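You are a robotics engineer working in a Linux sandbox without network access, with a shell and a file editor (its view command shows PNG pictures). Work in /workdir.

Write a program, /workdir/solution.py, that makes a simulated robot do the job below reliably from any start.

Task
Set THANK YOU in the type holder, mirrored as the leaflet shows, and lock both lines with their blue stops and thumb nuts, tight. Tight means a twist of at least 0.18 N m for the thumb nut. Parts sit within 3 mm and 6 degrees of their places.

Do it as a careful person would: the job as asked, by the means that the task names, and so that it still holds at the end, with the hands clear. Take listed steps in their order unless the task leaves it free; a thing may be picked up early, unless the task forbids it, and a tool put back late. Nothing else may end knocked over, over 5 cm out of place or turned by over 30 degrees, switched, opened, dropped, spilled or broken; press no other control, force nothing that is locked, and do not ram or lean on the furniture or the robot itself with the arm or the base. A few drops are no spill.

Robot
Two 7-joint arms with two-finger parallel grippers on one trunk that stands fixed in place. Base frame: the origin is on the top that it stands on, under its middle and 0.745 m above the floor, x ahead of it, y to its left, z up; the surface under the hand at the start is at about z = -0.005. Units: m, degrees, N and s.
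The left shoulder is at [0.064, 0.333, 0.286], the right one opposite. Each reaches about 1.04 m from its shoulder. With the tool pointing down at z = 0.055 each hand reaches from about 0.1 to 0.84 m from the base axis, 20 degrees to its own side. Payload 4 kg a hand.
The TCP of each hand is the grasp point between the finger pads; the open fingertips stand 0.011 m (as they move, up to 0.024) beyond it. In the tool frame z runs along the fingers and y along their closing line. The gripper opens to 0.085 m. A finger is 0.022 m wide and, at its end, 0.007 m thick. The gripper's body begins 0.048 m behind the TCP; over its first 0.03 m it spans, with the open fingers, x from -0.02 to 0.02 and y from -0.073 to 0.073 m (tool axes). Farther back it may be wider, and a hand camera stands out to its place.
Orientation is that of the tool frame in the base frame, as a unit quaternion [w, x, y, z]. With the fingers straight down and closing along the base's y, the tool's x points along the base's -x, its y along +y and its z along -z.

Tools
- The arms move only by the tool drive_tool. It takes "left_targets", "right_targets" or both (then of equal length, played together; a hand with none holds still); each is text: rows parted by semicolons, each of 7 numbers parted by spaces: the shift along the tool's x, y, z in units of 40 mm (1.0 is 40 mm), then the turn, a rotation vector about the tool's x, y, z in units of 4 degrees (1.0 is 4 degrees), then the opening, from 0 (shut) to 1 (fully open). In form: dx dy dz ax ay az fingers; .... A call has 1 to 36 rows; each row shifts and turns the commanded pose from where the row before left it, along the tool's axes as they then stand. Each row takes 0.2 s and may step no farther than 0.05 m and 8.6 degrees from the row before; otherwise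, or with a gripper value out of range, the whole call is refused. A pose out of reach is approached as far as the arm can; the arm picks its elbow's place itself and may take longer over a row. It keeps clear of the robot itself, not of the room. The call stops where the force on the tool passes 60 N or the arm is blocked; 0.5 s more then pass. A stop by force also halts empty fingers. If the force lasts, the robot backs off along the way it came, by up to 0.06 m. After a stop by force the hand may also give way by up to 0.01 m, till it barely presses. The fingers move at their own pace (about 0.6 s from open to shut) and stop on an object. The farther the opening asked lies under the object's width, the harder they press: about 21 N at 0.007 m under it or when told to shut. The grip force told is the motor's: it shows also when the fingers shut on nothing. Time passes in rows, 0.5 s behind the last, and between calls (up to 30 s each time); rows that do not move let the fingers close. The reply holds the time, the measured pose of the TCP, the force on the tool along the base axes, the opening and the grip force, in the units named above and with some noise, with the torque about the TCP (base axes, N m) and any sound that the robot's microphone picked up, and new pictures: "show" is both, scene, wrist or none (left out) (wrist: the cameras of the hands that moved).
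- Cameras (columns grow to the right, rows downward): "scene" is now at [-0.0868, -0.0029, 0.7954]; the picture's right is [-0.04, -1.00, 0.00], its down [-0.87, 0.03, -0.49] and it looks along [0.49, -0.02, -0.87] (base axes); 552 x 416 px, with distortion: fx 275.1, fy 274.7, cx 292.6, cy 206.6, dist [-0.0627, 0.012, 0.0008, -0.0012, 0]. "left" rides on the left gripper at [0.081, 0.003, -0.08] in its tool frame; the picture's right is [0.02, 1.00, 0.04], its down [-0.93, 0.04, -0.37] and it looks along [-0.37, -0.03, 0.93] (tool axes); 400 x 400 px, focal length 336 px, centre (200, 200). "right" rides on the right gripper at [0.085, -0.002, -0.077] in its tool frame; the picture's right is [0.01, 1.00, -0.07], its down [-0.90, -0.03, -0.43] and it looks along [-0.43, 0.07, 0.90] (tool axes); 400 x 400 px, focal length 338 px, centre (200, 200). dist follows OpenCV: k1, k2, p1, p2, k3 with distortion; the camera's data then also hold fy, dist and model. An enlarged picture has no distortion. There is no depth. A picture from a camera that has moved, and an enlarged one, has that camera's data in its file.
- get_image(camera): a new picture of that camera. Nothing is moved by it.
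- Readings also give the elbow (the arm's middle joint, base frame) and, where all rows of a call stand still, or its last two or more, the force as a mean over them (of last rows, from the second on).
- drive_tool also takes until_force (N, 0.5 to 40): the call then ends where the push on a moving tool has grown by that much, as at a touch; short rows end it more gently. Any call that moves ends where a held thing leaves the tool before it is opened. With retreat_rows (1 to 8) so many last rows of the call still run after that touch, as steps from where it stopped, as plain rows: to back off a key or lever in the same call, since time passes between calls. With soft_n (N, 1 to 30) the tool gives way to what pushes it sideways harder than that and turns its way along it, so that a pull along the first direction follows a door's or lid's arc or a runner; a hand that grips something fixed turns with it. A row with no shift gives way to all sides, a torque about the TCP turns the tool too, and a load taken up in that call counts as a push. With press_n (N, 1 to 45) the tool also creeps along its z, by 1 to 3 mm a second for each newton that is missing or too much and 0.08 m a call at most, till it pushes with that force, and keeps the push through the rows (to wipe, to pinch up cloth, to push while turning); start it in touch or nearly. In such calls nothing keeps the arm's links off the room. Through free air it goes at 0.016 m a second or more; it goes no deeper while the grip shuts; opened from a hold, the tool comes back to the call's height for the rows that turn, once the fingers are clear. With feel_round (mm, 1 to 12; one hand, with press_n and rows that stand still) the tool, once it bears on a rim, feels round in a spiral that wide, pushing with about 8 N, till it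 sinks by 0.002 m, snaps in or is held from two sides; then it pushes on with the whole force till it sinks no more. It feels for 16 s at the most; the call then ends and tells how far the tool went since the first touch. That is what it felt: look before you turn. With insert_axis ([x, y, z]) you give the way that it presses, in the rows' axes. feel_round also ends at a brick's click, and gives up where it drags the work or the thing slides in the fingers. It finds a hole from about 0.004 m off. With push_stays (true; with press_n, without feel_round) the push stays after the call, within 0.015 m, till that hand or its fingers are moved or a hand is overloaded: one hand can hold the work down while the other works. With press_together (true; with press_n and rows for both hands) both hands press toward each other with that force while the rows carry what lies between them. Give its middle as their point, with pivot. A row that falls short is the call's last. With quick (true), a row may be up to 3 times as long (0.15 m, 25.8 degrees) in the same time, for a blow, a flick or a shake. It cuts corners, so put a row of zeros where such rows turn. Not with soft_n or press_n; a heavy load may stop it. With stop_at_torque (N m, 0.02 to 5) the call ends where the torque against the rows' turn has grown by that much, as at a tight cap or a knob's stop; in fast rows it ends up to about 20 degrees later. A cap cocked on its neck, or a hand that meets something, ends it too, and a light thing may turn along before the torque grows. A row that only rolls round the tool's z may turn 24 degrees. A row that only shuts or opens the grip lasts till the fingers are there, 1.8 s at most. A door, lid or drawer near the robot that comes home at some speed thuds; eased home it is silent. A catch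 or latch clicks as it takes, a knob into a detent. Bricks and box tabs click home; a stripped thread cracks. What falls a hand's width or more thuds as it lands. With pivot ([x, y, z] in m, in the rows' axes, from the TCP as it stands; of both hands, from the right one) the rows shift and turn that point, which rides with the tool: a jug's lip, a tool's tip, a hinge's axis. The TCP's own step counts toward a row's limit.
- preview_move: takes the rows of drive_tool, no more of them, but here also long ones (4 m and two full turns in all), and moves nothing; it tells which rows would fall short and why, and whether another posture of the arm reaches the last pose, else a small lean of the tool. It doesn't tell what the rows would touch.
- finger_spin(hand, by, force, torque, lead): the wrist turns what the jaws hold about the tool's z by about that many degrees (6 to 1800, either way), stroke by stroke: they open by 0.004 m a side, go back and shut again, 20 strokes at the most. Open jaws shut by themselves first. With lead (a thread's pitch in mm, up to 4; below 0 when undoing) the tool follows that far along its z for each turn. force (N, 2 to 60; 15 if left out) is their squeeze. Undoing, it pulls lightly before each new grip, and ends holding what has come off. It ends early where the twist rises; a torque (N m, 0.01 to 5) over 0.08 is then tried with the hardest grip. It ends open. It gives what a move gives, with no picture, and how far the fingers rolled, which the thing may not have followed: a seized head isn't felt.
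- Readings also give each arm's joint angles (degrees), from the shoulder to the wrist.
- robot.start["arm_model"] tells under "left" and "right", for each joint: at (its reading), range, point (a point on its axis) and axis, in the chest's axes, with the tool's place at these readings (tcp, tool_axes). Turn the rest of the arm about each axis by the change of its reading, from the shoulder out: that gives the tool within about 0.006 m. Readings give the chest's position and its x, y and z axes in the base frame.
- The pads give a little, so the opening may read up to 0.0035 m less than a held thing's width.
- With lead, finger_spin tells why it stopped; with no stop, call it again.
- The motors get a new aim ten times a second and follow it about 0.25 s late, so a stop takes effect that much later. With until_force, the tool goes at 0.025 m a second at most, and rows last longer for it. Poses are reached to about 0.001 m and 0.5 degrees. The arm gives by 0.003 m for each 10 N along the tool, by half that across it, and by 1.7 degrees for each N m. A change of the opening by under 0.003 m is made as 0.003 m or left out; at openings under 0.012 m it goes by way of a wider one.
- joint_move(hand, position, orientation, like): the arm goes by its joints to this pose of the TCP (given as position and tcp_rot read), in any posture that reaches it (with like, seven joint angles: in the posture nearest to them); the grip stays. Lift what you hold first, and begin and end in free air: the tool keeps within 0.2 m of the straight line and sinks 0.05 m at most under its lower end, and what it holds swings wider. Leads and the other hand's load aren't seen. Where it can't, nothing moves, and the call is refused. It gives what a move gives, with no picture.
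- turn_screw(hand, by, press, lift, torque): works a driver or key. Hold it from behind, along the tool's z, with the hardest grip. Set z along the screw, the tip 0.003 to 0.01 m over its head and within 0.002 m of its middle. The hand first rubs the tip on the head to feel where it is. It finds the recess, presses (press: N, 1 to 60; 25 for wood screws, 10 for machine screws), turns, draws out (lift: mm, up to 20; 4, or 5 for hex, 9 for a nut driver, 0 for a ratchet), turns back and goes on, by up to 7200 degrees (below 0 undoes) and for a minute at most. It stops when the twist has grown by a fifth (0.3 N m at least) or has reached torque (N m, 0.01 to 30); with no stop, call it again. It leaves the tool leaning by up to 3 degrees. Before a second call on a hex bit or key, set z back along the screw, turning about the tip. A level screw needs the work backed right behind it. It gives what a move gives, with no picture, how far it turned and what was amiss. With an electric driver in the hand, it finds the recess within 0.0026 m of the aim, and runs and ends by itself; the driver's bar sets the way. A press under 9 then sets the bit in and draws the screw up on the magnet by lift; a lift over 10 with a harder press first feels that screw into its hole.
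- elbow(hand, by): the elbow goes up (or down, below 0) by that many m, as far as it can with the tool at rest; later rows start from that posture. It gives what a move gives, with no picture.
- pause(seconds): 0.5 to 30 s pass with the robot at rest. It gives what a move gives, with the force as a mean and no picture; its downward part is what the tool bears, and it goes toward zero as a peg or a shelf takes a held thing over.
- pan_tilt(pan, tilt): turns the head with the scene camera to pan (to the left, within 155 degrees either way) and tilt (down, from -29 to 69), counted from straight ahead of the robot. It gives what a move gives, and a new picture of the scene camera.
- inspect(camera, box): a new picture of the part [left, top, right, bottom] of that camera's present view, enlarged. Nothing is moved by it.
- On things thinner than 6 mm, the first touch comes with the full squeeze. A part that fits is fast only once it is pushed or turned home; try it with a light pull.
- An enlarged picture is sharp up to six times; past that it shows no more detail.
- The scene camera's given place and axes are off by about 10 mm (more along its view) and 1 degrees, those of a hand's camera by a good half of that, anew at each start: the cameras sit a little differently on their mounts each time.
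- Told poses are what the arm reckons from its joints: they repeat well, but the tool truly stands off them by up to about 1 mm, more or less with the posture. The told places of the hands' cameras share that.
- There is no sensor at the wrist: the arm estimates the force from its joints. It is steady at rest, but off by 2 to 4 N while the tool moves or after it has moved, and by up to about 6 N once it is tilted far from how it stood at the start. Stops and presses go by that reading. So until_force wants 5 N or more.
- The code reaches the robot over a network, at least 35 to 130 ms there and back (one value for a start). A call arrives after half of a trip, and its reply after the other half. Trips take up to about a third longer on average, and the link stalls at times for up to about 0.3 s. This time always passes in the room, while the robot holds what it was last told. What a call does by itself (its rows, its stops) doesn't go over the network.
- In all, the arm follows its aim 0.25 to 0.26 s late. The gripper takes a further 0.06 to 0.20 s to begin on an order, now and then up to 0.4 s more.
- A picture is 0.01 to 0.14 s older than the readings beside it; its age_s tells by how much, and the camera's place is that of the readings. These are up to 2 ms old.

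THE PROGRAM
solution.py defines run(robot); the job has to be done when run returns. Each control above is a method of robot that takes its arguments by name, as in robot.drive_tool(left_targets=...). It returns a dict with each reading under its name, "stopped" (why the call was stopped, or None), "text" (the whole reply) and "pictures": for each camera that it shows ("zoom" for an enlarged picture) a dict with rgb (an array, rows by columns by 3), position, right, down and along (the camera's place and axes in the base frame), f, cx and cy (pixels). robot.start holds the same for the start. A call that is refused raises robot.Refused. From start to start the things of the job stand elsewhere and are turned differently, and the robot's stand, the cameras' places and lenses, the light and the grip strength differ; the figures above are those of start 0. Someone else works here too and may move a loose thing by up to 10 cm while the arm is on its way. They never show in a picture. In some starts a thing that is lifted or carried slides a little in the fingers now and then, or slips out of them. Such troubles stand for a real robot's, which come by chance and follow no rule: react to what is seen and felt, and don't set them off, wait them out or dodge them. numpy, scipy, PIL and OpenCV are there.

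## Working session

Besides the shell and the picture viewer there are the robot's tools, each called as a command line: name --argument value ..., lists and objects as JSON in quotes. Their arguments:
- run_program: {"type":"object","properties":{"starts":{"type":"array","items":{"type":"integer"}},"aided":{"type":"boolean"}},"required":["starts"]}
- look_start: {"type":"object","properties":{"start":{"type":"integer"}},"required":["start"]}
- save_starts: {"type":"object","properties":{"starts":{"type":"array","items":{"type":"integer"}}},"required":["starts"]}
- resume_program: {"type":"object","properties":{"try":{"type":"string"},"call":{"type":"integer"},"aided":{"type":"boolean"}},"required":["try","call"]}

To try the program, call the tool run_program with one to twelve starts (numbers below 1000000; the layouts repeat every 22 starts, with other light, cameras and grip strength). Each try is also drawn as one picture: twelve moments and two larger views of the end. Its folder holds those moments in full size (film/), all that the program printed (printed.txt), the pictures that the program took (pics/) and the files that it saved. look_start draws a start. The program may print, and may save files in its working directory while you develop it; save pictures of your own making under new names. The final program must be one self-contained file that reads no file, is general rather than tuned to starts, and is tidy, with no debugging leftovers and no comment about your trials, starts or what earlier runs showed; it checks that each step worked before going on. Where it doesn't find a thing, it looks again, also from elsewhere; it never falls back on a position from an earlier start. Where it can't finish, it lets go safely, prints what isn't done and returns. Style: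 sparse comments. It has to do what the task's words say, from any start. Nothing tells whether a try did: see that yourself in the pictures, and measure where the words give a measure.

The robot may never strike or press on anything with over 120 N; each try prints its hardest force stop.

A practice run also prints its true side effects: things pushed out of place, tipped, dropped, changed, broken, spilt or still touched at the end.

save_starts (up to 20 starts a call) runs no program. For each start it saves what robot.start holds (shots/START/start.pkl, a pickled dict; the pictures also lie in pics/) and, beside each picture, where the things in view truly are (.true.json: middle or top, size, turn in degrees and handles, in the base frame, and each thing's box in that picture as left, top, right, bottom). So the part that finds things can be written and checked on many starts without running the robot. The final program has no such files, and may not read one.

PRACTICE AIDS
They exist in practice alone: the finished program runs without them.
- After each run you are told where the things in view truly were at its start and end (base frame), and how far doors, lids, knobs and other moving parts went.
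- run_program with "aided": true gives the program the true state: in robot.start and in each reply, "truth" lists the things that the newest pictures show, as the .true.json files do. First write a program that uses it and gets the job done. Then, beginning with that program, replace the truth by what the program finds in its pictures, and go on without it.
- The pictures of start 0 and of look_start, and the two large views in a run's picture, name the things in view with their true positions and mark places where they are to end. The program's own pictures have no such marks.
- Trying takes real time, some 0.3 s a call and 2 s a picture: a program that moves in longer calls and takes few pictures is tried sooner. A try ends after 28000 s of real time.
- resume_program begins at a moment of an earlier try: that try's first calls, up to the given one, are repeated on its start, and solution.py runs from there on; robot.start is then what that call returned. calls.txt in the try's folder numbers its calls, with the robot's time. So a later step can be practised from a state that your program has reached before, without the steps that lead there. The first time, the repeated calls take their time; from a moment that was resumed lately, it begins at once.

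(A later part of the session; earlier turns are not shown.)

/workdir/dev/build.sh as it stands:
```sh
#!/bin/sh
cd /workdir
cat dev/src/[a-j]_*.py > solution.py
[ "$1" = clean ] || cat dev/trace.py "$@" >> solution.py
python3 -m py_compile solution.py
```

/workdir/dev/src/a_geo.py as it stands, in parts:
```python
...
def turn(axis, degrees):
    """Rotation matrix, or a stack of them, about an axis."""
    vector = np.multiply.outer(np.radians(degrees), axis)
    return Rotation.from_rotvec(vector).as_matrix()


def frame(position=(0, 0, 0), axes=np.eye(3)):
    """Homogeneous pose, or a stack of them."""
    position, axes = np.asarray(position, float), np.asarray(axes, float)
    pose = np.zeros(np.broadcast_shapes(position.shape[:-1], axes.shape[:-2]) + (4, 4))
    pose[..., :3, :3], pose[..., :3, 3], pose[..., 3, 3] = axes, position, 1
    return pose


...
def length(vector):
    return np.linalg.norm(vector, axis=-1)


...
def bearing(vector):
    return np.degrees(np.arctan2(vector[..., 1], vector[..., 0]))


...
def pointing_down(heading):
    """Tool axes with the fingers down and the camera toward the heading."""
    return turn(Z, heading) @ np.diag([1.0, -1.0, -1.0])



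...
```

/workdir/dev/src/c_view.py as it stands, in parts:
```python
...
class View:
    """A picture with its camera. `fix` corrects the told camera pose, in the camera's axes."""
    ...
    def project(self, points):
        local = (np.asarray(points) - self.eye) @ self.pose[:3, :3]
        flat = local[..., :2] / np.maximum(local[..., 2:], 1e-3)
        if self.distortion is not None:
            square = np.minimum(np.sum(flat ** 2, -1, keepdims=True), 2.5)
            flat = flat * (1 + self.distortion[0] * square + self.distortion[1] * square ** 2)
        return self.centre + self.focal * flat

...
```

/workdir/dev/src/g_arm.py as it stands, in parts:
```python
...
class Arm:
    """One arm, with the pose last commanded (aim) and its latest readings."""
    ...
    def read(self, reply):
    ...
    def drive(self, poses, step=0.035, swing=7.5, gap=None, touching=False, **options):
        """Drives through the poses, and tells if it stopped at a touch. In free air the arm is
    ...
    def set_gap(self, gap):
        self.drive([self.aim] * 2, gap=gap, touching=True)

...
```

```bash
cd /workdir && cat dev/src/a_geo.py dev/src/b_kin.py dev/src/c_view.py dev/src/d_edges.py
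```

```text
"""Sets THANK YOU in the type holder and locks both lines with stops and thumb nuts."""

import copy
import itertools
from collections import Counter
from contextlib import suppress
from dataclasses import dataclass, replace

import cv2
import numpy as np
from scipy import ndimage
from scipy.optimize import least_squares
from scipy.spatial.transform import Rotation

MM = 0.001
X, Y, Z = np.eye(3)
CUBE = np.array(list(itertools.product((-1, 0, 1), repeat=3)))


# ---------------------------------------------------------------- geometry

def turn(axis, degrees):
    """Rotation matrix, or a stack of them, about an axis."""
    vector = np.multiply.outer(np.radians(degrees), axis)
    return Rotation.from_rotvec(vector).as_matrix()


def frame(position=(0, 0, 0), axes=np.eye(3)):
    """Homogeneous pose, or a stack of them."""
    position, axes = np.asarray(position, float), np.asarray(axes, float)
    pose = np.zeros(np.broadcast_shapes(position.shape[:-1], axes.shape[:-2]) + (4, 4))
    pose[..., :3, :3], pose[..., :3, 3], pose[..., 3, 3] = axes, position, 1
    return pose


def nudge(step):
    """Small pose change from a shift in m and a rotation vector in radians."""
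    return frame(step[:3], cv2.Rodrigues(np.array(step[3:6], float))[0])


def inverse(pose):
    return np.linalg.inv(pose)


def apply(pose, points):
    points = np.asarray(points, float)
    if points.ndim == 1:
        return pose[..., :3, :3] @ points + pose[..., :3, 3]
    return points @ np.swapaxes(pose[..., :3, :3], -1, -2) + pose[..., None, :3, 3]


def shifted(pose, vector):
    return frame(vector) @ pose


def length(vector):
    return np.linalg.norm(vector, axis=-1)


def unit(vector):
    return vector / np.maximum(length(vector), 1e-12)[..., None]


def wrap(degrees):
    return (degrees + 180) % 360 - 180


def bearing(vector):
    return np.degrees(np.arctan2(vector[..., 1], vector[..., 0]))


def angle_between(a, b):
    trace = np.sum(a[..., :3, :3] * b[..., :3, :3], axis=(-1, -2))
    return np.degrees(np.arccos(np.clip((trace - 1) / 2, -1, 1)))


def lean_of(tool):
    return np.degrees(np.arccos(np.clip(-tool[..., 2, 2], -1, 1)))


def pointing_down(heading):
    """Tool axes with the fingers down and the camera toward the heading."""
    return turn(Z, heading) @ np.diag([1.0, -1.0, -1.0])



def box(x, y, z, pose=np.eye(4)):
    """A box between the given bounds, as the pose of its middle and its half sizes."""
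    bounds = np.array([x, y, z], float)
    return pose @ frame(bounds.mean(1)), np.ptp(bounds, axis=1) / 2


def rod_box(start, end, radius):
    axes = Rotation.align_vectors([end - start], [Z])[0].as_matrix()
    return frame((start + end) / 2, axes), np.array([radius, radius, length(end - start) / 2])


def moved(pose, boxes):
    return [(pose @ middle, half) for middle, half in boxes]


def screened(points, eye, boxes):
    """Which points are hidden from the eye by the boxes."""
    hidden = np.zeros(points.shape[:-1], bool)
    for pose, half in boxes:
        start = (points - pose[:3, 3]) @ pose[:3, :3]
        way = (eye - points) @ pose[:3, :3] + 1e-12
        wall = np.sign(way) * (half - 0.05 * MM)
        hidden |= ((-wall - start) / way).max(-1).clip(0) < ((wall - start) / way).min(-1).clip(None, 1)
    return hidden

# ---------------------------------------------------------------- arm model

SHOULDER_Z, UPPER_ARM, FOREARM, HAND = 0.286, 0.4208, 0.3143, 0.3095
SPAN = (0.252, 0.729)
FULL_GAP, FINGER_HALF_WIDTH = 0.085, 0.011


def tip_reach(gap):
    """How far the fingertips stand beyond the TCP."""
    return np.sqrt(0.057 ** 2 - (gap / 2 - 0.0058) ** 2) - 0.0326


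def finger_balls(gap):
    """The fingers as balls (x, y, z, radius) in the tool frame."""
    y, tip = gap / 2 / MM, tip_reach(gap) / MM
    balls = [(x, y + dy, tip - dz, 0) for x in (-11, 11) for dy in (0, 2.5, 5, 7.5) for dz in (0, 5, 9, 13, 17, 22)]
    balls += [(x, y + dy, tip, 0) for x in (-5.5, 0, 5.5) for dy in (0, 7.5)]
    balls += [(x, y + 9, tip - dz, 5) for x in (-3, 3) for dz in (14, 22, 32)]
    balls = np.array(balls) * MM
    return np.concatenate([balls, balls * [1, -1, 1, 1]])


def hand_balls(gap):
    """Knuckles, gripper body, wrist and cameras as balls in the tool frame."""
    y = gap / 2 / MM
    balls = [(x, y + dy, -27, 12) for x in (-8, 8) for dy in (5, 20)]
    balls += [(0, 12, -66, 20), (0, min(53, y + 28), -58, 20), (0, 45, -85, 20), (50, 25, -160, 25)]
    balls += [(x, -side, z, radius) for x, side, z, radius in balls]
    balls += [(0, 0, z, 42) for z in (-110, -150, -190, -230, -270)]
    balls += [(0, 0, -310, 55), (88, 0, -92, 28), (55, 0, -120, 25)]
    return np.array(balls) * MM


def hand_screens(tool, gap):
    """Boxes round what the hand's camera sees of the gripper."""
    y, tip = gap / 2 + 0.5 * MM, tip_reach(gap)
    side = [box((-0.0115, 0.0115), (y, y + 0.008), (-0.015, tip + MM)),
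            box((-0.011, 0.011), (y, y + 0.016), (-0.025, tip - 0.007)),
            box((-0.021, 0.021), (y - 0.003, y + 0.034), (-0.04, tip - 0.034)),
            box((-0.022, 0.022), (-MM, 0.075), (-0.08, -0.036))]
    return moved(tool, side) + moved(tool @ frame(axes=turn(Z, 180)), side)


def elbow_up(base, tool):
    """Joint angles, elbow and wrist of an arm whose elbow is over its shoulder-wrist line."""
    shoulder = base + SHOULDER_Z * Z
    wrist = tool[..., :3, 3] - HAND * tool[..., :3, 2]
    way = wrist - shoulder
    cosine = (length(way) ** 2 - UPPER_ARM ** 2 - FOREARM ** 2) / (2 * UPPER_ARM * FOREARM)
    bend = np.arccos(np.clip(cosine, -1, 1))
    pitch = np.arctan2(length(way[..., :2]), way[..., 2])
    pitch -= np.arctan2(FOREARM * np.sin(bend), UPPER_ARM + FOREARM * np.cos(bend))
    swing, pitch, bend = bearing(way), np.degrees(pitch), np.degrees(bend)
    upper = turn(Z, swing) @ turn(Y, pitch)
    hand = np.swapaxes(upper @ turn(Y, bend), -1, -2) @ tool[..., :3, :3]
    twist = bearing(hand[..., :, 2])
    flex = np.degrees(np.arccos(np.clip(hand[..., 2, 2], -1, 1)))
    roll = np.degrees(np.arctan2(-hand[..., 2, 1], hand[..., 2, 0]))
    flip = abs(twist) > 90
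    joints = np.stack([swing, pitch, 0 * swing, bend, wrap(twist + 180 * flip),
                       np.where(flip, -flex, flex), wrap(roll + 180 * flip)], -1)
    return joints, shoulder + UPPER_ARM * upper[..., :, 2], wrist


def to_polar(base, tool):
    """A tool pose as the wrist's swing and radius, the TCP's height, the lean and the heading."""
    way = tool[..., :3, 3] - HAND * tool[..., :3, 2] - base
    swing = bearing(way)
    axes = turn(Z, -swing) @ tool[..., :3, :3]
    lean = unit(np.cross(-Z, axes[..., :, 2])) * lean_of(tool)[..., None]
    upright = Rotation.from_rotvec(-lean, degrees=True).as_matrix() @ axes
    return np.stack([swing, length(way[..., :2]), tool[..., 2, 3], lean[..., 0], lean[..., 1],
                     bearing(upright[..., :, 0])], -1)


def from_polar(base, polar):
    """The inverse of to_polar, with the radius drawn into the arm's span."""
    swing, radius, height, lean_x, lean_y, heading = np.moveaxis(np.asarray(polar, float), -1, 0)
    lean = Rotation.from_rotvec(np.stack([lean_x, lean_y, 0 * swing], -1), degrees=True)
    axes = turn(Z, swing) @ lean.as_matrix() @ pointing_down(heading)
    wrist_z = height - HAND * axes[..., 2, 2]
    near, far = (np.sqrt(np.maximum(span ** 2 - (wrist_z - SHOULDER_Z) ** 2, 0.01)) for span in SPAN)
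    wrist = base + turn(Z, swing)[..., :, 0] * np.clip(radius, near, far)[..., None]
    return frame(wrist + wrist_z[..., None] * Z + HAND * axes[..., :, 2], axes)


def strain(base, tool):
    """A cost that grows toward the ends of the arm's reach and is infinite beyond them."""
    joints, _, wrist = elbow_up(base, tool)
    span = length(wrist - base - SHOULDER_Z * Z)
    heading = abs(to_polar(base, tool)[..., 5])
    fine = ((span > SPAN[0] - 1e-6) & (span < SPAN[1] + 1e-6) & (heading < 165)
            & (abs(joints[..., 0]) < 150) & (abs(joints[..., 5]) < 112)
            & (length((wrist - base)[..., :2]) > 0.16))
    cost = (np.maximum(0.28 - span, 0) * 300 + np.maximum(span - 0.69, 0) * 200
            + np.maximum(heading - 100, 0) * 0.15 + np.maximum(heading - 148, 0)
            + np.maximum(abs(joints[..., 5]) - 98, 0) * 0.4)
    return np.where(fine, cost, np.inf)


class Obstacles:
    """The table, boxes (pose of the middle, half sizes) and rods (two ends and a radius)."""

    def __init__(self, table, boxes=(), rods=()):
        self.table, self.boxes, self.rods = table, list(boxes), list(rods)

    def near(self, point, radius):
        boxes = [item for item in self.boxes if Obstacles(-1, [item]).distance(point) < radius]
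        rods = [item for item in self.rods if Obstacles(-1, [], [item]).distance(point) < radius]
        return Obstacles(self.table, boxes, rods)

    def distance(self, points):
        nearest = points[..., 2] - self.table
        for pose, half in self.boxes:
            beyond = abs((points - pose[:3, 3]) @ pose[:3, :3]) - half
            outside = length(np.maximum(beyond, 0)) + np.minimum(beyond.max(-1), 0)
            nearest = np.minimum(nearest, outside)
        for start, end, radius in self.rods:
            share = np.clip((points - start) @ (end - start) / length(end - start) ** 2, 0, 1)
            nearest = np.minimum(nearest, length(points - start - share[..., None] * (end - start)) - radius)
        return nearest

    def clearance(self, tool, balls):
        return np.min(self.distance(apply(tool, balls[:, :3])) - balls[:, 3], -1)

    def arm_clearance(self, base, tool, gap):
        """Clearance of the arm and the hand, but for the fingers."""
        _, elbow, wrist = elbow_up(base, tool)
        shares = np.linspace(0, 1, 6)[:, None]
        fore = elbow[..., None, :] * (1 - shares) + wrist[..., None, :] * shares
        upper = elbow[..., None, :] * (1 - shares / 2) + (base + SHOULDER_Z * Z) * shares / 2
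        links = self.distance(np.concatenate([fore, upper], -2)).min(-1) - 0.05
        return np.minimum(links, self.clearance(tool, hand_balls(gap)))

# ---------------------------------------------------------------- pictures

class View:
    """A picture with its camera. `fix` corrects the told camera pose, in the camera's axes."""

    def __init__(self, picture, fix=np.eye(4), screens=()):
        self.rgb = np.asarray(picture["rgb"], np.uint8)
        self.height, self.width = self.rgb.shape[:2]
        axes = np.column_stack([picture[key] for key in ("right", "down", "along")])
        self.told = frame(picture["position"], Rotation.from_matrix(axes).as_matrix())
        self.focal = np.array([picture["f"], picture.get("fy", picture["f"])], float)
        self.centre = np.array([picture["cx"], picture["cy"]], float) - 0.5
        self.distortion = picture.get("dist")
        self.screens = list(screens)
        self._tones = {}
        self.correct(fix)

    def correct(self, fix):
        self.pose = self.told @ fix
        self.eye = self.pose[:3, 3]

    def behind(self, boxes, keep=True):
        """The same picture, with other things known to block the view."""
        view = copy.copy(self)
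        view.screens = self.screens * keep + list(boxes)
        return view

    def project(self, points):
        local = (np.asarray(points) - self.eye) @ self.pose[:3, :3]
        flat = local[..., :2] / np.maximum(local[..., 2:], 1e-3)
        if self.distortion is not None:
            square = np.minimum(np.sum(flat ** 2, -1, keepdims=True), 2.5)
            flat = flat * (1 + self.distortion[0] * square + self.distortion[1] * square ** 2)
        return self.centre + self.focal * flat

    def shows(self, pixels, margin=2):
        return np.all((pixels >= margin) & (pixels < [self.width - margin, self.height - margin]), -1)

    def sees(self, points, margin=4):
        return self.shows(self.project(points), margin) & ~screened(points, self.eye, self.screens)

    def rays(self, pixels):
        flat = (np.asarray(pixels, float) - self.centre) / self.focal
        return unit(np.concatenate([flat, np.ones_like(flat[..., :1])], -1)) @ self.pose[:3, :3].T

    def at_height(self, point, z):
        """Where the line of sight through a point has the height z."""
        ray = np.asarray(point) - self.eye
        return self.eye + ray * (z - self.eye[2]) / ray[..., 2:]

    def pixels_per_m(self, point):
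        return self.focal[0] / max((point - self.eye) @ self.pose[:3, 2], 0.02)

    def tones(self, blur):
        """Smoothed logarithmic colours, in which an edge is as strong in shade as in light."""
        if blur not in self._tones:
            smooth = cv2.GaussianBlur(self.rgb.astype(np.float32), (0, 0), blur)
            self._tones[blur] = np.log(smooth + 40)
        return self._tones[blur]

    def rectified(self, points):
        """The colours at a grid of points, and which of the points are in the picture."""
        pixels = self.project(points)
        return sample(self.rgb, pixels), self.shows(pixels)


def sample(image, pixels):
    pixels = np.clip(pixels, -9, 9999).astype(np.float32)
    return cv2.remap(image, pixels[..., 0], pixels[..., 1], cv2.INTER_LINEAR,
                     borderMode=cv2.BORDER_REPLICATE)


def level_grid(centre, half, step):
    ticks = np.arange(-half, half + step / 2, step)
    x, y = np.meshgrid(ticks, ticks)
    return np.stack([x, y, 0 * x], -1) + centre



def strokes_along(lines, spacing):
    """Cuts polylines into short strokes; each is its middle and a point a little farther on."""
    strokes = []
    for line in lines:
        for start, end in itertools.pairwise(np.asarray(line, float)):
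            count = max(1, round(length(end - start) / spacing))
            middles = start + np.outer((np.arange(count) + 0.5) / count, end - start)
            strokes.append(np.stack([middles, middles + 0.1 * spacing * unit(end - start)], 1))
    return np.concatenate(strokes)


def nearest_edges(view, strokes, senses, reach):
    """For strokes in pixels: the normal, the way along it to an edge, and its contrast."""
    tangent = unit(strokes[:, 1] - strokes[:, 0])
    normal = np.column_stack([tangent[:, 1], -tangent[:, 0]])
    offsets = np.arange(-reach - 1, reach + 1.25, 0.5)
    line = strokes[:, :1] + offsets[:, None] * normal[:, None]
    profile = sum(sample(view.tones(0.9), line + s * tangent[:, None]) for s in (-2, 0, 2)) / 3
    change = profile[:, 2:] - profile[:, :-2]
    strength = np.where(senses[:, None] == 0, length(change) / np.sqrt(3), senses[:, None] * change.mean(-1))
    offsets = offsets[2:-2]
    before, middle, after = strength[:, :-2], strength[:, 1:-1], strength[:, 2:]
    peaks = np.where((middle >= before) & (middle >= after), np.maximum(middle, 0), 0)
    best = np.argmax(np.sqrt(peaks.clip(0, 0.1)) * np.exp(-0.5 * (offsets / reach) ** 2), 1)
    pick = np.arange(len(best)), best
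    bend = np.minimum(before[pick] - 2 * middle[pick] + after[pick], -1e-6)
    offset = offsets[best] + np.clip(0.25 * (before[pick] - after[pick]) / bend, -0.25, 0.25)
    return normal, offset, peaks[pick]


def clearness(contrast):
    return np.clip((contrast - 0.006) / 0.016, 0, 1)


class Model:
    """The edges that a thing shows. A stroke's sense is +1 if its left is the brighter side,
    -1 if its right is, and 0 if either may be."""

    def __init__(self, lines_by_sense, spacing, scale, boxes=()):
        groups = {sense: strokes_along(lines, spacing) for sense, lines in lines_by_sense.items()}
        self.strokes = np.concatenate(list(groups.values())) * scale * MM
        self.spacing = spacing * scale * MM
        self.senses = np.repeat(list(groups), [len(group) for group in groups.values()])
        self.boxes = [(frame(pose[:3, 3] * scale * MM, pose[:3, :3]), half * scale * MM)
                      for pose, half in boxes]

    def facing(self, view, pose):
        return ~screened(self.strokes[:, 0], (view.eye - pose[:3, 3]) @ pose[:3, :3], self.boxes)

    def match(self, view, pose, reach):
        """The strokes that a picture shows, their pixels, and the edges next to them."""
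        seen = self.facing(view, pose) & view.sees(apply(pose, self.strokes[:, 0]))
        seen[:2] |= seen.sum() < 2
        pixels = view.project(apply(pose, self.strokes[seen]))
        return self.strokes[seen, 0], pixels[:, 0], *nearest_edges(view, pixels, self.senses[seen], reach)

    def rate(self, views, pose):
        shares, merit = [], 0.0
        for view in views:
            _, pixels, _, offset, contrast = self.match(view, pose, 3)
            spacing = self.spacing * view.pixels_per_m(pose[:3, 3])
            own = 1 / np.sum(np.clip(1 - length(pixels[:, None] - pixels) / spacing, 0, 1), 1)
            hit = clearness(contrast) * np.clip(2.2 - abs(offset), 0, 1)
            shares.append(own @ hit / max(own.sum(), 20))
            merit += own @ (hit * np.clip(0.5 + 6 * contrast, 0, 1) - 0.3 * (1 - hit))
        return Sighting(self, pose, min(shares), merit)

    def fit(self, views, pose, spreads, reaches=(6, 4, 3, 2), axes=np.eye(3)):
        """Moves the model onto the edges in the pictures. The spreads tell how far it is
        expected to shift (mm) along the axes and to turn (degrees) about them."""
        spreads = np.concatenate([np.multiply(spreads[:3], MM), np.radians(spreads[3:])])
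        pivot = frame(pose[:3, 3], axes)
        inner, values = inverse(pivot) @ pose, np.zeros(6)
        for reach in reaches:
            poses = np.array([pivot @ nudge((values + 1e-3 * step) * spreads) @ inner
                              for step in np.eye(7, 6, -1)])
            equations = []
            for view in views:
                points, pixels, normal, offset, contrast = self.match(view, poses[0], reach)
                slopes = np.sum((view.project(apply(poses[1:], points)) - pixels) * normal, -1).T / 1e-3
                equations.append((slopes, offset, clearness(contrast)))
            slopes, offset, weight = map(np.concatenate, zip(*equations))
            change = np.zeros(6)
            for width in (reach, reach / 2, reach / 3):
                trust = weight / (1 + ((offset - slopes @ change) / width) ** 2) ** 2
                change = np.linalg.solve(slopes.T @ (slopes * trust[:, None]) + np.eye(6),
                                         slopes.T @ (offset * trust) - values)
            values = values + change
        return self.rate(views, pivot @ nudge(values * spreads) @ inner)


@dataclass(eq=False)
class Sighting:
    """A model at a pose, with the share of it that lies on edges and how much edge it explains."""

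    shape: Model
    pose: np.ndarray
    share: float = 1.0
    merit: float = 0.0
    legible: bool = True
    circled: bool = False
    relays: int = 0

    @property
    def place(self):
        return self.pose[:3, 3]


def merit_of(sighting):
    return sighting.merit


class EdgeMap:
    """How clear an edge of each direction is at each pixel, for searching round a point."""

    DIRECTIONS = 12

    def __init__(self, view, point, radius):
        density = view.pixels_per_m(point)
        self.view, self.shrink = view, min(0.7, 1300 / density)
        self.reach = int(radius * density * self.shrink) + 1
        tones = cv2.resize(view.tones(0.7 / self.shrink), None, fx=self.shrink, fy=self.shrink)
        across, down = (cv2.Sobel(tones, -1, *order) / 8 for order in ((1, 0), (0, 1)))
        angles = np.arange(self.DIRECTIONS) * np.pi / self.DIRECTIONS
        slopes = np.stack([length(across * np.cos(a) + down * np.sin(a)) for a in angles])
        steepest = slopes.max(0)
        sharp = steepest - cv2.morphologyEx(steepest, cv2.MORPH_OPEN, np.ones((7, 7)))
        maps = sharp ** 2 / (sharp ** 2 + 0.03 ** 2) * (slopes / (steepest + 1e-9)) ** 8
        margin, side = self.reach + 1, 2 * self.reach + 1
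        maps = np.pad(maps.astype(np.float32), ((0, 0), (margin, margin), (margin, margin)))
        self.windows = np.lib.stride_tricks.sliding_window_view(maps, (side, side), (1, 2))

    def slide(self, shape, pose, normal=Z):
        """Slides a model within a plane to where it lies on edges best."""
        view, place = self.view, pose[:3, 3]
        strokes = view.project(apply(pose, shape.strokes[shape.facing(view, pose)]))
        angles = bearing(strokes[:, 1] - strokes[:, 0]) + 90
        k = np.rint(angles * self.DIRECTIONS / 180).astype(int) % self.DIRECTIONS
        cells = np.rint((strokes[:, 0] + 0.5) * self.shrink + 0.5).astype(int)
        u, v = np.clip(cells, 0, np.array(self.windows.shape[2:0:-1]) - 1).T
        clarity = self.windows[k, v, u].sum(0) / max(len(k), 1)
        row, column = np.unravel_index(np.argmax(clarity), clarity.shape)
        ray = view.rays(view.project(place) + (np.array([column, row]) - self.reach) / self.shrink)
        place = view.eye + ray * ((place - view.eye) @ normal) / (ray @ normal)
        return Sighting(shape, frame(place, pose[:3, :3]), 0, (clarity.max() - 0.15) * len(k) ** 0.4)
```

```bash
cd /workdir && cat dev/src/e_holder.py dev/trace.py dev/sum.sh dev/lg.sh dev/tw.py dev/ed.py
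```

```text
# ---------------------------------------------------------------- the holder
# Its frame lies on its top, between the channels' closed ends; x points away from the studs
# and y toward the first line. Sizes are nominal, in mm, and are scaled to what is seen.

CHANNEL_Y, CHANNEL_WIDTH, CHANNEL_LENGTH, CHANNEL_DEPTH = (24.5, -24.5), 22.8, 162.7, 7.0
CHAMFER_WIDTH, CHAMFER_DEPTH = 1.0, 1.8
STUD_X, STUD_TOP = (-131.3, -115.9), 12.2
BODY_X, BODY_Y, BODY_HEIGHT = (-171.15, 8.45), (-49.0, 49.0), 18.3
FLANGE_X, FLANGE_Y = (-185.0, 22.0), (-39.0, 39.0)
LABEL_X, LABEL_Y = (-91.85, -9.85), (-5.85, 5.85)
HOLDER_MIDDLE = np.array([-79 * MM, 0, 0])
USUAL_SCALE = 0.97
PAD = np.array([10.7, 0, 5]) * MM


def outline(xs, ys, z, margin=0):
    xs, ys = np.add(xs, (-margin, margin)), np.add(ys, (-margin, margin))
    return [(xs[i], ys[j], z) for i, j in ((0, 0), (1, 0), (1, 1), (0, 1), (0, 0))]


def holder_model(scale):
    channels = [((-CHANNEL_LENGTH, 0), (y - CHANNEL_WIDTH / 2, y + CHANNEL_WIDTH / 2)) for y in CHANNEL_Y]
    lines = {-1: [outline(*channel, -CHAMFER_DEPTH) for channel in channels],
             0: [outline(*channel, 0, CHAMFER_WIDTH) for channel in channels] + [outline(BODY_X, BODY_Y, 0)],
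             1: [outline(LABEL_X, LABEL_Y, 0.2)]}
    inner, outer = channels[0][1] + CHAMFER_WIDTH * np.array([-1, 1])
    walls = [(BODY_X, ys) for ys in ((BODY_Y[0], -outer), (-inner, inner), (outer, BODY_Y[1]))]
    walls += [(xs, BODY_Y) for xs in ((BODY_X[0], -CHANNEL_LENGTH - CHAMFER_WIDTH), (CHAMFER_WIDTH, BODY_X[1]))]
    boxes = [box(*wall, (-BODY_HEIGHT, 0)) for wall in walls]
    boxes += [box(FLANGE_X, FLANGE_Y, (-BODY_HEIGHT, -CHANNEL_DEPTH))]
    boxes += [box((x - 3, x + 3), (y - 3, y + 3), (0, STUD_TOP)) for x, y in zip(STUD_X, CHANNEL_Y)]
    return Model(lines, 2.0, scale, boxes)


def pad_model(gap):
    """The grey strips that the finger pads turn toward the hand's camera, in the tool frame."""
    y, tip = gap / 2 / MM, tip_reach(gap) / MM
    strips = [np.roll(outline(ys, (tip - 36.1, tip - 2), 10.7), 1, 1)
              for ys in ((y + 1.6, y + 6.9), (-y - 6.9, -y - 1.6))]
    return Model({sense: [strip[k:k + 2] for strip in strips for k in (sense, sense + 2)]
                  for sense in (0, 1)}, 0.8, 1.0)


def holder_shades(points):
    """Rough brightness of the holder and the table round it."""
    x, y = points[..., 0] / MM / USUAL_SCALE, abs(points[..., 1]) / MM / USUAL_SCALE
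    channel = (-CHANNEL_LENGTH, 0), CHANNEL_Y[0] + CHANNEL_WIDTH * np.array([-0.5, 0.5])
    shade = np.ones(x.shape, np.float32)
    for xs, ys, value in ((FLANGE_X, FLANGE_Y, 0.1), (BODY_X, BODY_Y, 0.4), (*channel, 0), (LABEL_X, LABEL_Y, 1.2)):
        shade[(x > xs[0]) & (x < xs[1]) & (y > ys[0]) & (y < ys[1])] = value
    return shade


def spot_holder(view, centre, half, step):
    """The likeliest poses of the holder within a square of the table, as (likeness, pose)."""
    def band(image):
        return cv2.GaussianBlur(image, (0, 0), 1) - cv2.GaussianBlur(image, (0, 0), 0.02 / step)

    grid = level_grid(centre, half + 0.12, step)
    colours, inside = view.rectified(grid)
    tone = band(np.log(colours.astype(np.float32).mean(-1) + 40)) * inside
    patch = level_grid([0, 0, 0], 0.12, step)
    headings = np.arange(0, 360, 4)
    likeness = np.stack([
        cv2.matchTemplate(tone, band(holder_shades(patch @ turn(Z, heading) + HOLDER_MIDDLE)),
                          cv2.TM_CCOEFF_NORMED) for heading in headings])
    edge = len(patch) // 2
    middles = grid[edge:, edge:][:likeness.shape[1], :likeness.shape[2]]
    likeness *= view.shows(view.project(middles))
    found = []
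    for _ in range(3):
        k, row, column = np.unravel_index(np.argmax(likeness), likeness.shape)
        pose = frame(middles[row, column], turn(Z, headings[k])) @ frame(-HOLDER_MIDDLE)
        found.append((float(likeness[k, row, column]), pose))
        likeness[:, length(middles - middles[row, column]) < 0.08] = 0
    return found


def track_holder(view, model, pose):
    """The holder as one picture shows it, from a pose that may be off by 3 cm."""
    middle = apply(pose, HOLDER_MIDDLE)
    edges = EdgeMap(view, middle, 0.03)
    starts = [edges.slide(model, shifted(pose, (view.eye - middle) * share)).pose for share in (-0.05, 0, 0.05)]
    return max((model.fit([view], start, [15, 15, 15, 3, 3, 4], (8, 6, 5, 4, 3, 2)) for start in starts),
               key=merit_of)


def fit_camera(sightings, holder, scale, holder_known, finger=None):
    """The error of a hand camera's mount, and the holder's pose and scale, from pairs of a picture
    and the holder as it shows there. `finger` is one point as told and as seen, in the camera's axes."""
    marks, seen = holder_model(1.0).strokes[::6, 0], []
    for view, sighting in sightings:
        points = apply(sighting.pose, sighting.shape.strokes[::6, 0])
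        seen.append((view, marks[view.sees(points)], view.project(points[view.sees(points)])))
    doubt = [1.5 * MM] * 3 + [0, 0, 0.003, 0] if holder_known else [0.03] * 3 + [0, 0, 0.1, 0.1]
    spreads = np.array([8 * MM] * 3 + [0.015] * 3 + doubt + ([0.4 * MM] * 3 + [8e-4] * 3) * len(seen))

    def misses(scaled):
        values, rows = scaled * spreads, [scaled]
        for (view, points, pixels), slack in zip(seen, values[13:].reshape(-1, 6)):
            view.correct(nudge(values) @ nudge(slack))
            drawn = view.project(apply(holder @ nudge(values[6:]), points * (scale + values[12])))
            rows.append((drawn - pixels).ravel() / 0.4)
        if finger:
            rows.append(np.cross(apply(inverse(nudge(values)), finger[0]), unit(finger[1])) / (0.08 * MM))
        return np.concatenate(rows)

    values = least_squares(misses, np.zeros(len(spreads)), loss="soft_l1", f_scale=2).x * spreads
    return nudge(values), holder @ nudge(values[6:]), scale + values[12]


def finger_offset(view, tool, gap):
    """Where the finger pads seem to be off their place, in the tool's axes."""
    pads, bare = pad_model(gap), view.behind([], keep=False)
    fits = [pads.fit([bare], tool @ frame(np.array([0, y, z]) * MM), [0, 2, 2, 0, 0, 0], (4, 3, 2), tool[:3, :3])
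            for y in (-1.2, 0, 1.2) for z in (-3, -1.5, 0, 1.5, 3)]
    return apply(inverse(tool), max(fits, key=merit_of).place)


# ---- development tracing
import time as _time, pickle as _pickle, functools as _ft, traceback as _tb
np.set_printoptions(suppress=True, precision=4, linewidth=200)
_log = open("log.txt", "w", buffering=1)
_state = dict(depth=0, calls=0, t=0.0, n=0, truth={})


def LOG(*a):
    print(f"[{_state['calls']:4d} {_state['t']:6.0f}s]" + "  " * _state["depth"], *a, file=_log)


def _fmt(v):
    if isinstance(v, Sighting):
        name = getattr(v.shape, "name", "model")
        return (f"<{name} {np.round(v.place * 1e3, 1)} yaw{bearing(v.pose[:3, 0]):.1f} tilt{np.degrees(np.arccos(np.clip(v.pose[2, 2], -1, 1))):.0f}"
                f" s{v.share:.2f} m{v.merit:.0f}{'' if v.legible else ' illegible'}>")
    if isinstance(v, Plan):
        g = "" if v.grip is None else f" grip{np.round(v.grip[:3, 3] * 1e3, 1)} lean{lean_of(v.grip):.0f}"
        return f"<plan {v.arm.side} c{v.cost:.0f}{g} -> {v.slot or 'table ' + (str(np.round(v.goal[:3, 3], 3)) if v.goal is not None else '')}>"
    if isinstance(v, Arm):
        return v.side
    if isinstance(v, Shape):
        return v.name
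    if isinstance(v, View):
        return f"view{getattr(v, 'tag', '')}"
    if isinstance(v, np.ndarray) and v.shape == (4, 4):
        return f"pose{np.round(v[:3, 3] * 1e3, 1)}h{bearing(v[:3, 0]):.1f}l{min(lean_of(v), 180 - lean_of(v)):.1f}"
    if isinstance(v, np.ndarray):
        return str(np.round(v, 4)) if v.size < 8 else f"arr{v.shape}"
    if isinstance(v, (list, tuple)):
        return "[" + ", ".join(_fmt(x) for x in v[:4]) + (f"..{len(v)}" if len(v) > 4 else "") + "]"
    if isinstance(v, (float, np.floating)):
        return f"{v:.4g}"
    if callable(v) or type(v).__name__ == "dict_values":
        return "."
    return str(v)[:150]


def _trace(owner, name, extra=None):
    f = owner[name] if isinstance(owner, dict) else getattr(owner, name)
    skip = 0 if isinstance(owner, dict) else 1

    @_ft.wraps(f)
    def g(*a, **k):
        head = f"{name}({', '.join(_fmt(x) for x in list(a[skip:]) + list(k.values()) if not isinstance(x, (Plan, Sighting)))})"
        _state.setdefault("pending", []).append([head, _state["depth"], False])
        for p in _state["pending"][:-1]:
            if not p[2]:
                d, _state["depth"] = _state["depth"], p[1]
                LOG(p[0])
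                _state["depth"], p[2] = d, True
        _state["depth"] += 1
        t0 = _time.process_time()
        try:
            r = f(*a, **k)
        except BaseException as e:
            _state["depth"] -= 1
            p = _state["pending"].pop()
            LOG(("< " + name if p[2] else head), "!!", type(e).__name__, str(e)[:200])
            raise
        _state["depth"] -= 1
        p = _state["pending"].pop()
        dt = _time.process_time() - t0
        x = extra(r, *a) if extra else ""
        if not p[2] or r is not None or x:
            LOG(("< " + name if p[2] else head), "=", _fmt(r), x, f"({dt:.1f}s)" if dt > 1 else "")
        return r
    if isinstance(owner, dict):
        owner[name] = g
    else:
        setattr(owner, name, g)


def _keep(name):
    f = getattr(Arm, name)

    def g(self, *a, **k):
        v = f(self, *a, **k)
        v.tag = _state["calls"]
        d = {key: x for key, x in v.__dict__.items() if key not in ("_tones", "rgb")}
        d["png"] = cv2.imencode(".png", v.rgb)[1]
        d.update(tool=self.pose, opening=self.opening, side=self.side, fix=self.fix)
        _pickle.dump(d, open(f"v{v.tag:04d}.pkl", "wb"))
        return v
    setattr(Arm, name, g)


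_keep("photo"), _keep("close_up")
_fit = Model.fit
for _n in "get_ready use look find_holder find_leaflet survey overlook read_letter find search_holder".split():
    _trace(Scout, _n)
_trace(Scout, "travel", lambda r, s, *a: f"j{np.round(s.arm.joints).astype(int)}")
_trace(Scout, "note_leaflet")
_trace(Arm, "take_posture", lambda r, s, *a: f"j{np.round(s.joints).astype(int)}")
_trace(Scout, "calibrate", lambda r, s: f"fix{np.round(s.arm.fix[:3, 3] * 1e3, 1)} {np.round(Rotation.from_matrix(s.arm.fix[:3, :3]).as_rotvec(degrees=True), 2)} holder {_fmt(s.arm.holder)}")
for _n in "audit advance choose_plan make_room approach set_in put_down recover tighten stand_clear".split():
    _trace(Job, _n)
_arm = lambda r, s, *a: f"at {_fmt(s.arm.pose)} F{np.round(s.arm.force, 1)} open{s.arm.opening * 1e3:.1f}"
for _n in "reach_in pick lower".split():
    _trace(Job, _n, _arm)
_trace(Job, "check_hold", lambda r, s, *a: f"grip {_fmt(s.plan.grip)}")
_stroke = Job.stroke


def _stroke_logged(self, plan, swing, **k):
    t0 = plan.slot.turned
    r = _stroke(self, plan, swing, **k)
    extra = ""
    if "truth" in self.robot.start and not plan.slot.raised:
        t = [t for t in self.robot.get_image(camera=self.arm.side)["truth"] if "nut" in t["name"] and length(np.array(t["centre"]) - plan.goal[:3, 3]) < 0.02]
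        extra = f"yaw{t[0]['yaw']:.0f}" if t else "yaw?"
    LOG("stroke", ("S" if r else "s") if k else "p", f"d{plan.slot.turned - t0:.0f} z{self.arm.pose[2, 3] * 1e3:.1f} c{np.round(plan.goal[:3, 3] * 1e3, 1)}", extra)
    return r


Job.stroke = _stroke_logged
_trace(Scout, "identify")
_trace(Job, "close_line", _arm)
_settle, _cs = settle, Scout.check_slot


def _check_slot(self, slot, view, *a):
    got = []
    slot.shape.fit = lambda views, pose, *b: got.append((pose, _fit(slot.shape, views, pose, *b))) or got[-1][1]
    try:
        r = _cs(self, slot, view, *a)
    finally:
        del slot.shape.fit
    place, found = got[0][0], max(got, key=lambda g: g[1].merit)[1]
    LOG("SLOT", slot, f"view{view.tag}", r, np.round((view.at_height(found.place, place[2, 3]) - place[:3, 3]) @ place[:3, :3] * 1e3, 2)[:2], f"dz{(found.place[2] - place[2, 3]) * 1e3:.1f} a{angle_between(found.pose, place):.1f} s{found.share:.2f}")
    return r


Scout.check_slot = _check_slot


class _Spy:
    def __init__(self, robot):
        self._r, self.start, self.Refused = robot, robot.start, robot.Refused

    def __getattr__(self, name):
        f = getattr(self._r, name)

        def g(**k):
            _state["calls"] += 1
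            try:
                r = f(**k)
            except self.Refused as e:
                LOG("REFUSED", name, str(e)[:300])
                raise
            _state["t"] = r.get("time_s", _state["t"])
            if r.get("stopped"):
                LOG("STOPPED", name, r["stopped"])
            for line in r["text"].splitlines():
                if any(w in line.lower() for w in ("sound", "heard", "thud", "click", "short", "microphone")):
                    LOG("TEXT", line[:200])
            return r
        return g


_run = run
_Job_init = Job.__init__


def _init(self, robot):
    _state["job"] = self
    _Job_init(self, robot)


Job.__init__ = _init


def run(robot):
    try:
        _run(_Spy(robot))
    except Exception:
        LOG(_tb.format_exc())
        print(_tb.format_exc()[-600:])
    LOG("cpu", _time.process_time())
#!/bin/bash
# anomalies of the last run of each start
for s in "$@"; do d=$(ls -d /workdir/runs/*_start$s | tail -1); echo "== $s $(grep -o 'calibrate = [0-9.]*' $d/log.txt | head -1) $(tail -1 $d/log.txt | cut -c1-24)"
grep -E '!!|= False|SLOT.*False|REFUSED|TEXT|-> table|choose_plan.*None|Error|< search_holder|< read_letter' $d/log.txt | grep -vE '< advance|put_down =|< survey|< set_in !!|< pick !!.*met some|< approach !!.*(clear way|stopped|short)|< audit' | sed -E 's/  */ /g; s/ spacing block//g; s/ of line//g; s/\(the readings.*//; s/; the commanded.*//; s/(lower|travel|reach_in)\([^=!]*/\1 /; s/ at pose.*//; s/stopped in row [0-9]* \(.* hand\): //; s/Setback //; s/grip\[[^]]*\] //; s/ [0-9]*s\]/]/; s/\([0-9.]*s\)//' | cut -c1-${W:-110} | tail -n +${S:-1} | head -${N:-12}; done
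#!/bin/bash
# lg.sh start from to
d=$(ls -d /workdir/runs/*_start$1 | tail -1)
awk -F'[][ ]+' -v a=$2 -v b=$3 '$2>=a && $2<=b' $d/log.txt | grep -vE "use\(|stroke|identify.*None|STOPPED.*changed by|look|pick\(\)|set_in\(\)|< advance|approach\(|recover\(\)$|put_down\(\)|${X:-zzz}" | sed -E 's/  */ /g; s/ [0-9]*s\]/]/; s/\([0-9.]*s\)//; s/pose//g; s/identify\([^=]*/id /; s/ spacing block//g; s/; the commanded.*//; s/out of reach, approached as far as the arm can//; s/= None//; s/, arr\([0-9, ]*\)//; s/Setback //; s/stopped in row [0-9]* \([a-z]* hand\): //' | cut -c1-${W:-150} | head -${N:-40}
import re,sys,glob,os
for s in sys.argv[1:]:
    o='== '+s
    for l in open(sorted(glob.glob(f'/workdir/runs/*_start{s}'))[-1]+'/log.txt'):
        if ' tighten(' in l: o+=' T:'
        m=re.search(r' stroke (\w) .*?(?:yaw(\S+))?$',l)
        if m: o+=m[1]+(m[2]+' ' if m[2] else '')
    print(re.sub('p{5,}',lambda m:f'{len(m[0])}p',o))
import glob
def sub(old,new,count=1):
    hits=[f for f in sorted(glob.glob('/workdir/dev/src/*.py')) if old in open(f).read()]
    assert len(hits)==1,(hits,old[:80])
    s=open(hits[0]).read();assert s.count(old)==count,(s.count(old),old[:80])
    open(hits[0],'w').write(s.replace(old,new))
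def between(start,end,new):
    """replace from start up to (not including) end"""
    hits=[f for f in sorted(glob.glob('/workdir/dev/src/*.py')) if start in open(f).read()]
    assert len(hits)==1,(hits,start[:80])
    s=open(hits[0]).read();assert s.count(start)==1,start
    i=s.index(start);j=s.index(end,i+len(start)) if end else len(s)
    open(hits[0],'w').write(s[:i]+new+s[j:])
```

```bash
cd /workdir && nproc && free -g | head -2 && cat dev/x1.py && cat dev/dv.py && ls runs | tail -12 && ls -la --time-style=full-iso runs/024_start0 | head -8 && grep -n "tighten\|calibrate =" runs/021_start8/log.txt | cut -c1-220
```

```text
2
               total        used        free      shared  buff/cache   available
Mem:               3           0           3           0           0           3

def run(robot):
    log=open('log.txt','w',buffering=1)
    def P(*a): print(*a,file=log)
    arm=Arm.__new__(Arm);arm.robot=robot;arm.side=SIDE;arm.read(robot.start);arm.aim=arm.pose;arm.gap=0.0317
    home=frame(arm.pose[:3,3],pointing_down(bearing(arm.pose[:3,0])))
    def nut():
        r=robot.get_image(camera=SIDE)
        t=[t for t in r['truth'] if 'nut' in t['name']]
        if not t: return 'none'
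        t=min(t,key=lambda t:length(np.array(t['centre'])-home[:3,3]))
        return f"yaw{t['yaw']:.1f} z{t['centre'][2]*1e3:.2f}"
    def ang(): return wrap(bearing(arm.pose[:3,0])-bearing(home[:3,0]))
    def at(a): return home@frame(axes=turn(Z,-a))
    def stroke(th,sw=8.4,a=39):
        arm.drive([at(a)],swing=8.4);arm.set_gap(0);t0=arm.torque[2];o=arm.opening
        s=arm.drive([at(-a)],swing=sw,touching=True,stop_at_torque=th)
        t1=arm.torque[2];e=ang();o1=arm.opening;arm.set_gap(.0317)
        P(f'th{th} sw{sw} {"STOP" if s else "-"} end{e:.0f} T {t0:.2f} {t1:.2f} {arm.torque[2]:.2f} o{o*1e3:.1f} {o1*1e3:.1f}',nut())
    for k in range(36): stroke((.1,.14,.18)[k%3])
    for th in (.18,.18,.18,.22,.22,.22,.26,.26,.26,.3,.3,.3,.35,.35,.4,.4): stroke(th)
    for th in (.18,.22,.26,.3,.35): stroke(th,3)
    for th,f in ((.2,15),(.25,15),(.3,15),(.2,60),(.25,60),(.3,60),(.4,60),(.6,60)):
        arm.drive([at(10)],swing=8.4)
        r=arm.read(robot.finger_spin(hand=SIDE,by=20,force=f,torque=th));arm.aim=arm.pose
        P('spin',th,f,r['stopped'],r.get('fingers rolled'),f'end{ang():.0f}',nut())
SIDE='left'
import glob,json,os,sys,pickle
for f in sorted(glob.glob('/workdir/dev/src/[a-y]_*.py')): exec(compile(open(f).read(),f,'exec'))
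np.set_printoptions(suppress=True,precision=4,linewidth=170)
def loadpic(f):
    d=json.load(open(f[:-4]+'.json'));d['rgb']=cv2.imread(f)[:,:,::-1].copy();return d
def lastrun(start=None):
    return sorted(glob.glob('/workdir/runs/*'+('' if start is None else '_start%d'%start)))[-1]
def save(name,rgb): cv2.imwrite('/workdir/dev/'+name+'.png',np.ascontiguousarray(rgb[:,:,::-1]))
def tile(ims,cols):
    h=max(i.shape[0] for i in ims);w=max(i.shape[1] for i in ims)
    ims=[np.pad(i,((0,h-i.shape[0]),(0,w-i.shape[1]),(0,0))) for i in ims]
    while len(ims)%cols: ims.append(ims[0]*0)
    return np.vstack([np.hstack(ims[i:i+cols]) for i in range(0,len(ims),cols)])
def asview(d):
    v=View.__new__(View);v.__dict__.update(d);v._tones={};return v
def rd(run): 
    return run if '/' in str(run) else sorted(glob.glob('/workdir/runs/*_start%s'%run))[-1]
def lv(run,n):
    d=pickle.load(open(f'{rd(run)}/v{n:04d}.pkl','rb'));d['rgb']=cv2.imdecode(d.pop('png'),1);return asview(d)
def overlay(v,f,size=None,col=(255,0,0),k=1):
    im=cv2.resize(v.rgb,None,fx=k,fy=k,interpolation=cv2.INTER_CUBIC)
    for f in (f if isinstance(f,list) else [f]):
      if f:
        P=apply(f.pose,f.shape.strokes[f.shape.facing(v,f.pose),0])
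        for q in v.project(P[v.sees(P)]): cv2.circle(im,tuple(np.rint((q+.5)*k-.5).astype(int)),1,col,-1)
    return im if size is None else cv2.resize(im,(size,size),interpolation=cv2.INTER_AREA)
def label(im,t):
    im=np.ascontiguousarray(im).copy();cv2.putText(im,str(t),(2,14),0,.45,(0,0,0),3);cv2.putText(im,str(t),(2,14),0,.45,(255,255,255),1);return im
def ps(p): return f"{np.round(p[:3,3]*1e3,1)} {np.round(Rotation.from_matrix(p[:3,:3]).as_rotvec(degrees=True),2)}"
020_start3
021_start13
021_start21
021_start3
021_start8
022_start17
022_start39
023_start8
024_start0
024_start11
024_start13
024_start6
total 26428
drwxr-xr-x  4 agent agent    4096 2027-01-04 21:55:23.960956332 +0000 .
drwxr-xr-x 40 agent agent    4096 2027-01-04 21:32:14.756897738 +0000 ..
-rw-r--r--  1 agent agent   14585 1970-01-01 00:00:00.000000000 +0000 calls.txt
drwxr-xr-x  2 agent agent    4096 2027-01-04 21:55:23.908956330 +0000 film
-rw-r--r--  1 agent agent 1358813 1970-01-01 00:00:00.000000000 +0000 film.png
-rw-r--r--  1 agent agent   41220 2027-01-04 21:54:54.600955094 +0000 log.txt
drwxr-xr-x  2 agent agent   12288 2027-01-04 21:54:51.024442442 +0000 pics
39:[  29     62s] < calibrate = 1.008 fix[-2.7  1.4 10. ] [-0.46  0.08 -0.36] holder pose[500.  270.   10.4]h41.7l0.0 (8.6s)
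378:[ 317    607s] tighten(the nut of line 1)
433:[ 616   1092s] < tighten = True  (3.5s)
485:[ 652   1201s] tighten(the nut of line 2)
525:[ 801   1514s] < tighten = False  (3.9s)
526:[ 801   1514s] tighten(the nut of line 2)
581:[1100   1996s] < tighten = False  (4.1s)
582:[1100   1996s] tighten(the nut of line 2)
638:[1530   2556s] < tighten = True  (4.2s)
```

```bash
cd /workdir && cat > dev/x2.py <<'EOF'

def run(robot):
    import pickle
    log=open('log.txt','w',buffering=1)
    def P(*a): print(*a,file=log)
    arm=Arm.__new__(Arm);arm.robot=robot;arm.side=SIDE;arm.read(robot.start);arm.aim=arm.pose;arm.gap=0.0317
    home=frame(arm.pose[:3,3],pointing_down(bearing(arm.pose[:3,0])))
    lens=View(robot.get_image(camera=SIDE)['pictures'][SIDE])
    u,v=lens.project(arm.pose[:3,3]-0.018*Z).astype(int).tolist();h=75
    def nut(k):
        r=robot.inspect(camera=SIDE,box=[u-h,min(v,400-h)-h,u+h,min(v,400-h)+h])
        t=[t for t in r['truth'] if 'nut' in t['name']]
        t=min(t,key=lambda t:length(np.array(t['centre'])-home[:3,3])) if t else None
        pickle.dump((r['pictures']['zoom'],arm.pose,arm.opening,t),open(f'n{k:02d}.pkl','wb'))
        return t and f"yaw{t['yaw']:.1f} z{t['centre'][2]*1e3:.2f}"
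    def at(a): return home@frame(axes=turn(Z,-a))
    for k in range(36):
        arm.drive([at(39)],swing=8.4);P(k,nut(k));arm.set_gap(0)
        arm.drive([at(-39)],swing=8.4,touching=True);arm.set_gap(.0317)
SIDE='left'
EOF
dev/build.sh dev/x2.py
```

```text
(no output)
```

resume_program --try "021_start8" --call 321 --aided true

```text
start 8: the program ran to its end; ended at 903 s after 181 calls; force stops 0; side effects: the hand isn't clear of th stop1; picture: runs/025_start8/film.png
truly, at the start (base frame, m): letter t type middle [0.71, 0.248, 0.003], turned -17.0 degrees; letter h type middle [0.796, 0.244, 0.003], turned 103.0 degrees; letter a type middle [0.738, 0.285, 0.003], turned 43.0 degrees; letter n type middle [0.434, 0.06, 0.003], turned 108.0 degrees; letter k type middle [0.543, 0.424, 0.011], turned 41.0 degrees; letter y type middle [0.75, 0.499, 0.003], turned 62.0 degrees; letter o type middle [0.569, 0.166, 0.003], turned 174.0 degrees; letter u type middle [0.604, 0.395, 0.011], turned 15.0 degrees; end stop middle [0.424, -0.069, 0.0], turned 144.0 degrees; long spacing block middle [0.292, 0.155, 0.0], turned 120.0 degrees; end stop middle [0.507, 0.009, 0.0], turned -167.0 degrees; thumb nut middle [0.32, 0.231, -0.003], turned -122.0 degrees; thumb nut middle [0.509, 0.129, -0.003], turned 83.0 degrees; leaflet middle [0.328, 0.442, 0.115], turned 53.0 degrees; type board middle [0.63, 0.388, -0.005], turned 4.0 degrees
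truly, at the end (base frame, m): letter a type middle [0.445, 0.254, 0.015], turned 41.0 degrees; letter n type middle [0.43, 0.242, 0.015], turned -138.0 degrees; letter k type middle [0.418, 0.231, 0.015], turned 42.0 degrees; letter o type middle [0.476, 0.216, 0.015], turned -138.0 degrees; letter u type middle [0.462, 0.204, 0.015], turned 42.0 degrees; end stop middle [0.436, 0.182, 0.013], turned 41.0 degrees; end stop middle [0.393, 0.209, 0.013], turned 41.0 degrees; thumb nut middle [0.32, 0.231, -0.003], turned -122.0 degrees; thumb nut middle [0.384, 0.201, 0.017], turned -161.0 degrees; leaflet middle [0.328, 0.442, 0.115], turned 53.0 degrees; type board middle [0.63, 0.388, -0.005], turned 4.0 degrees
```

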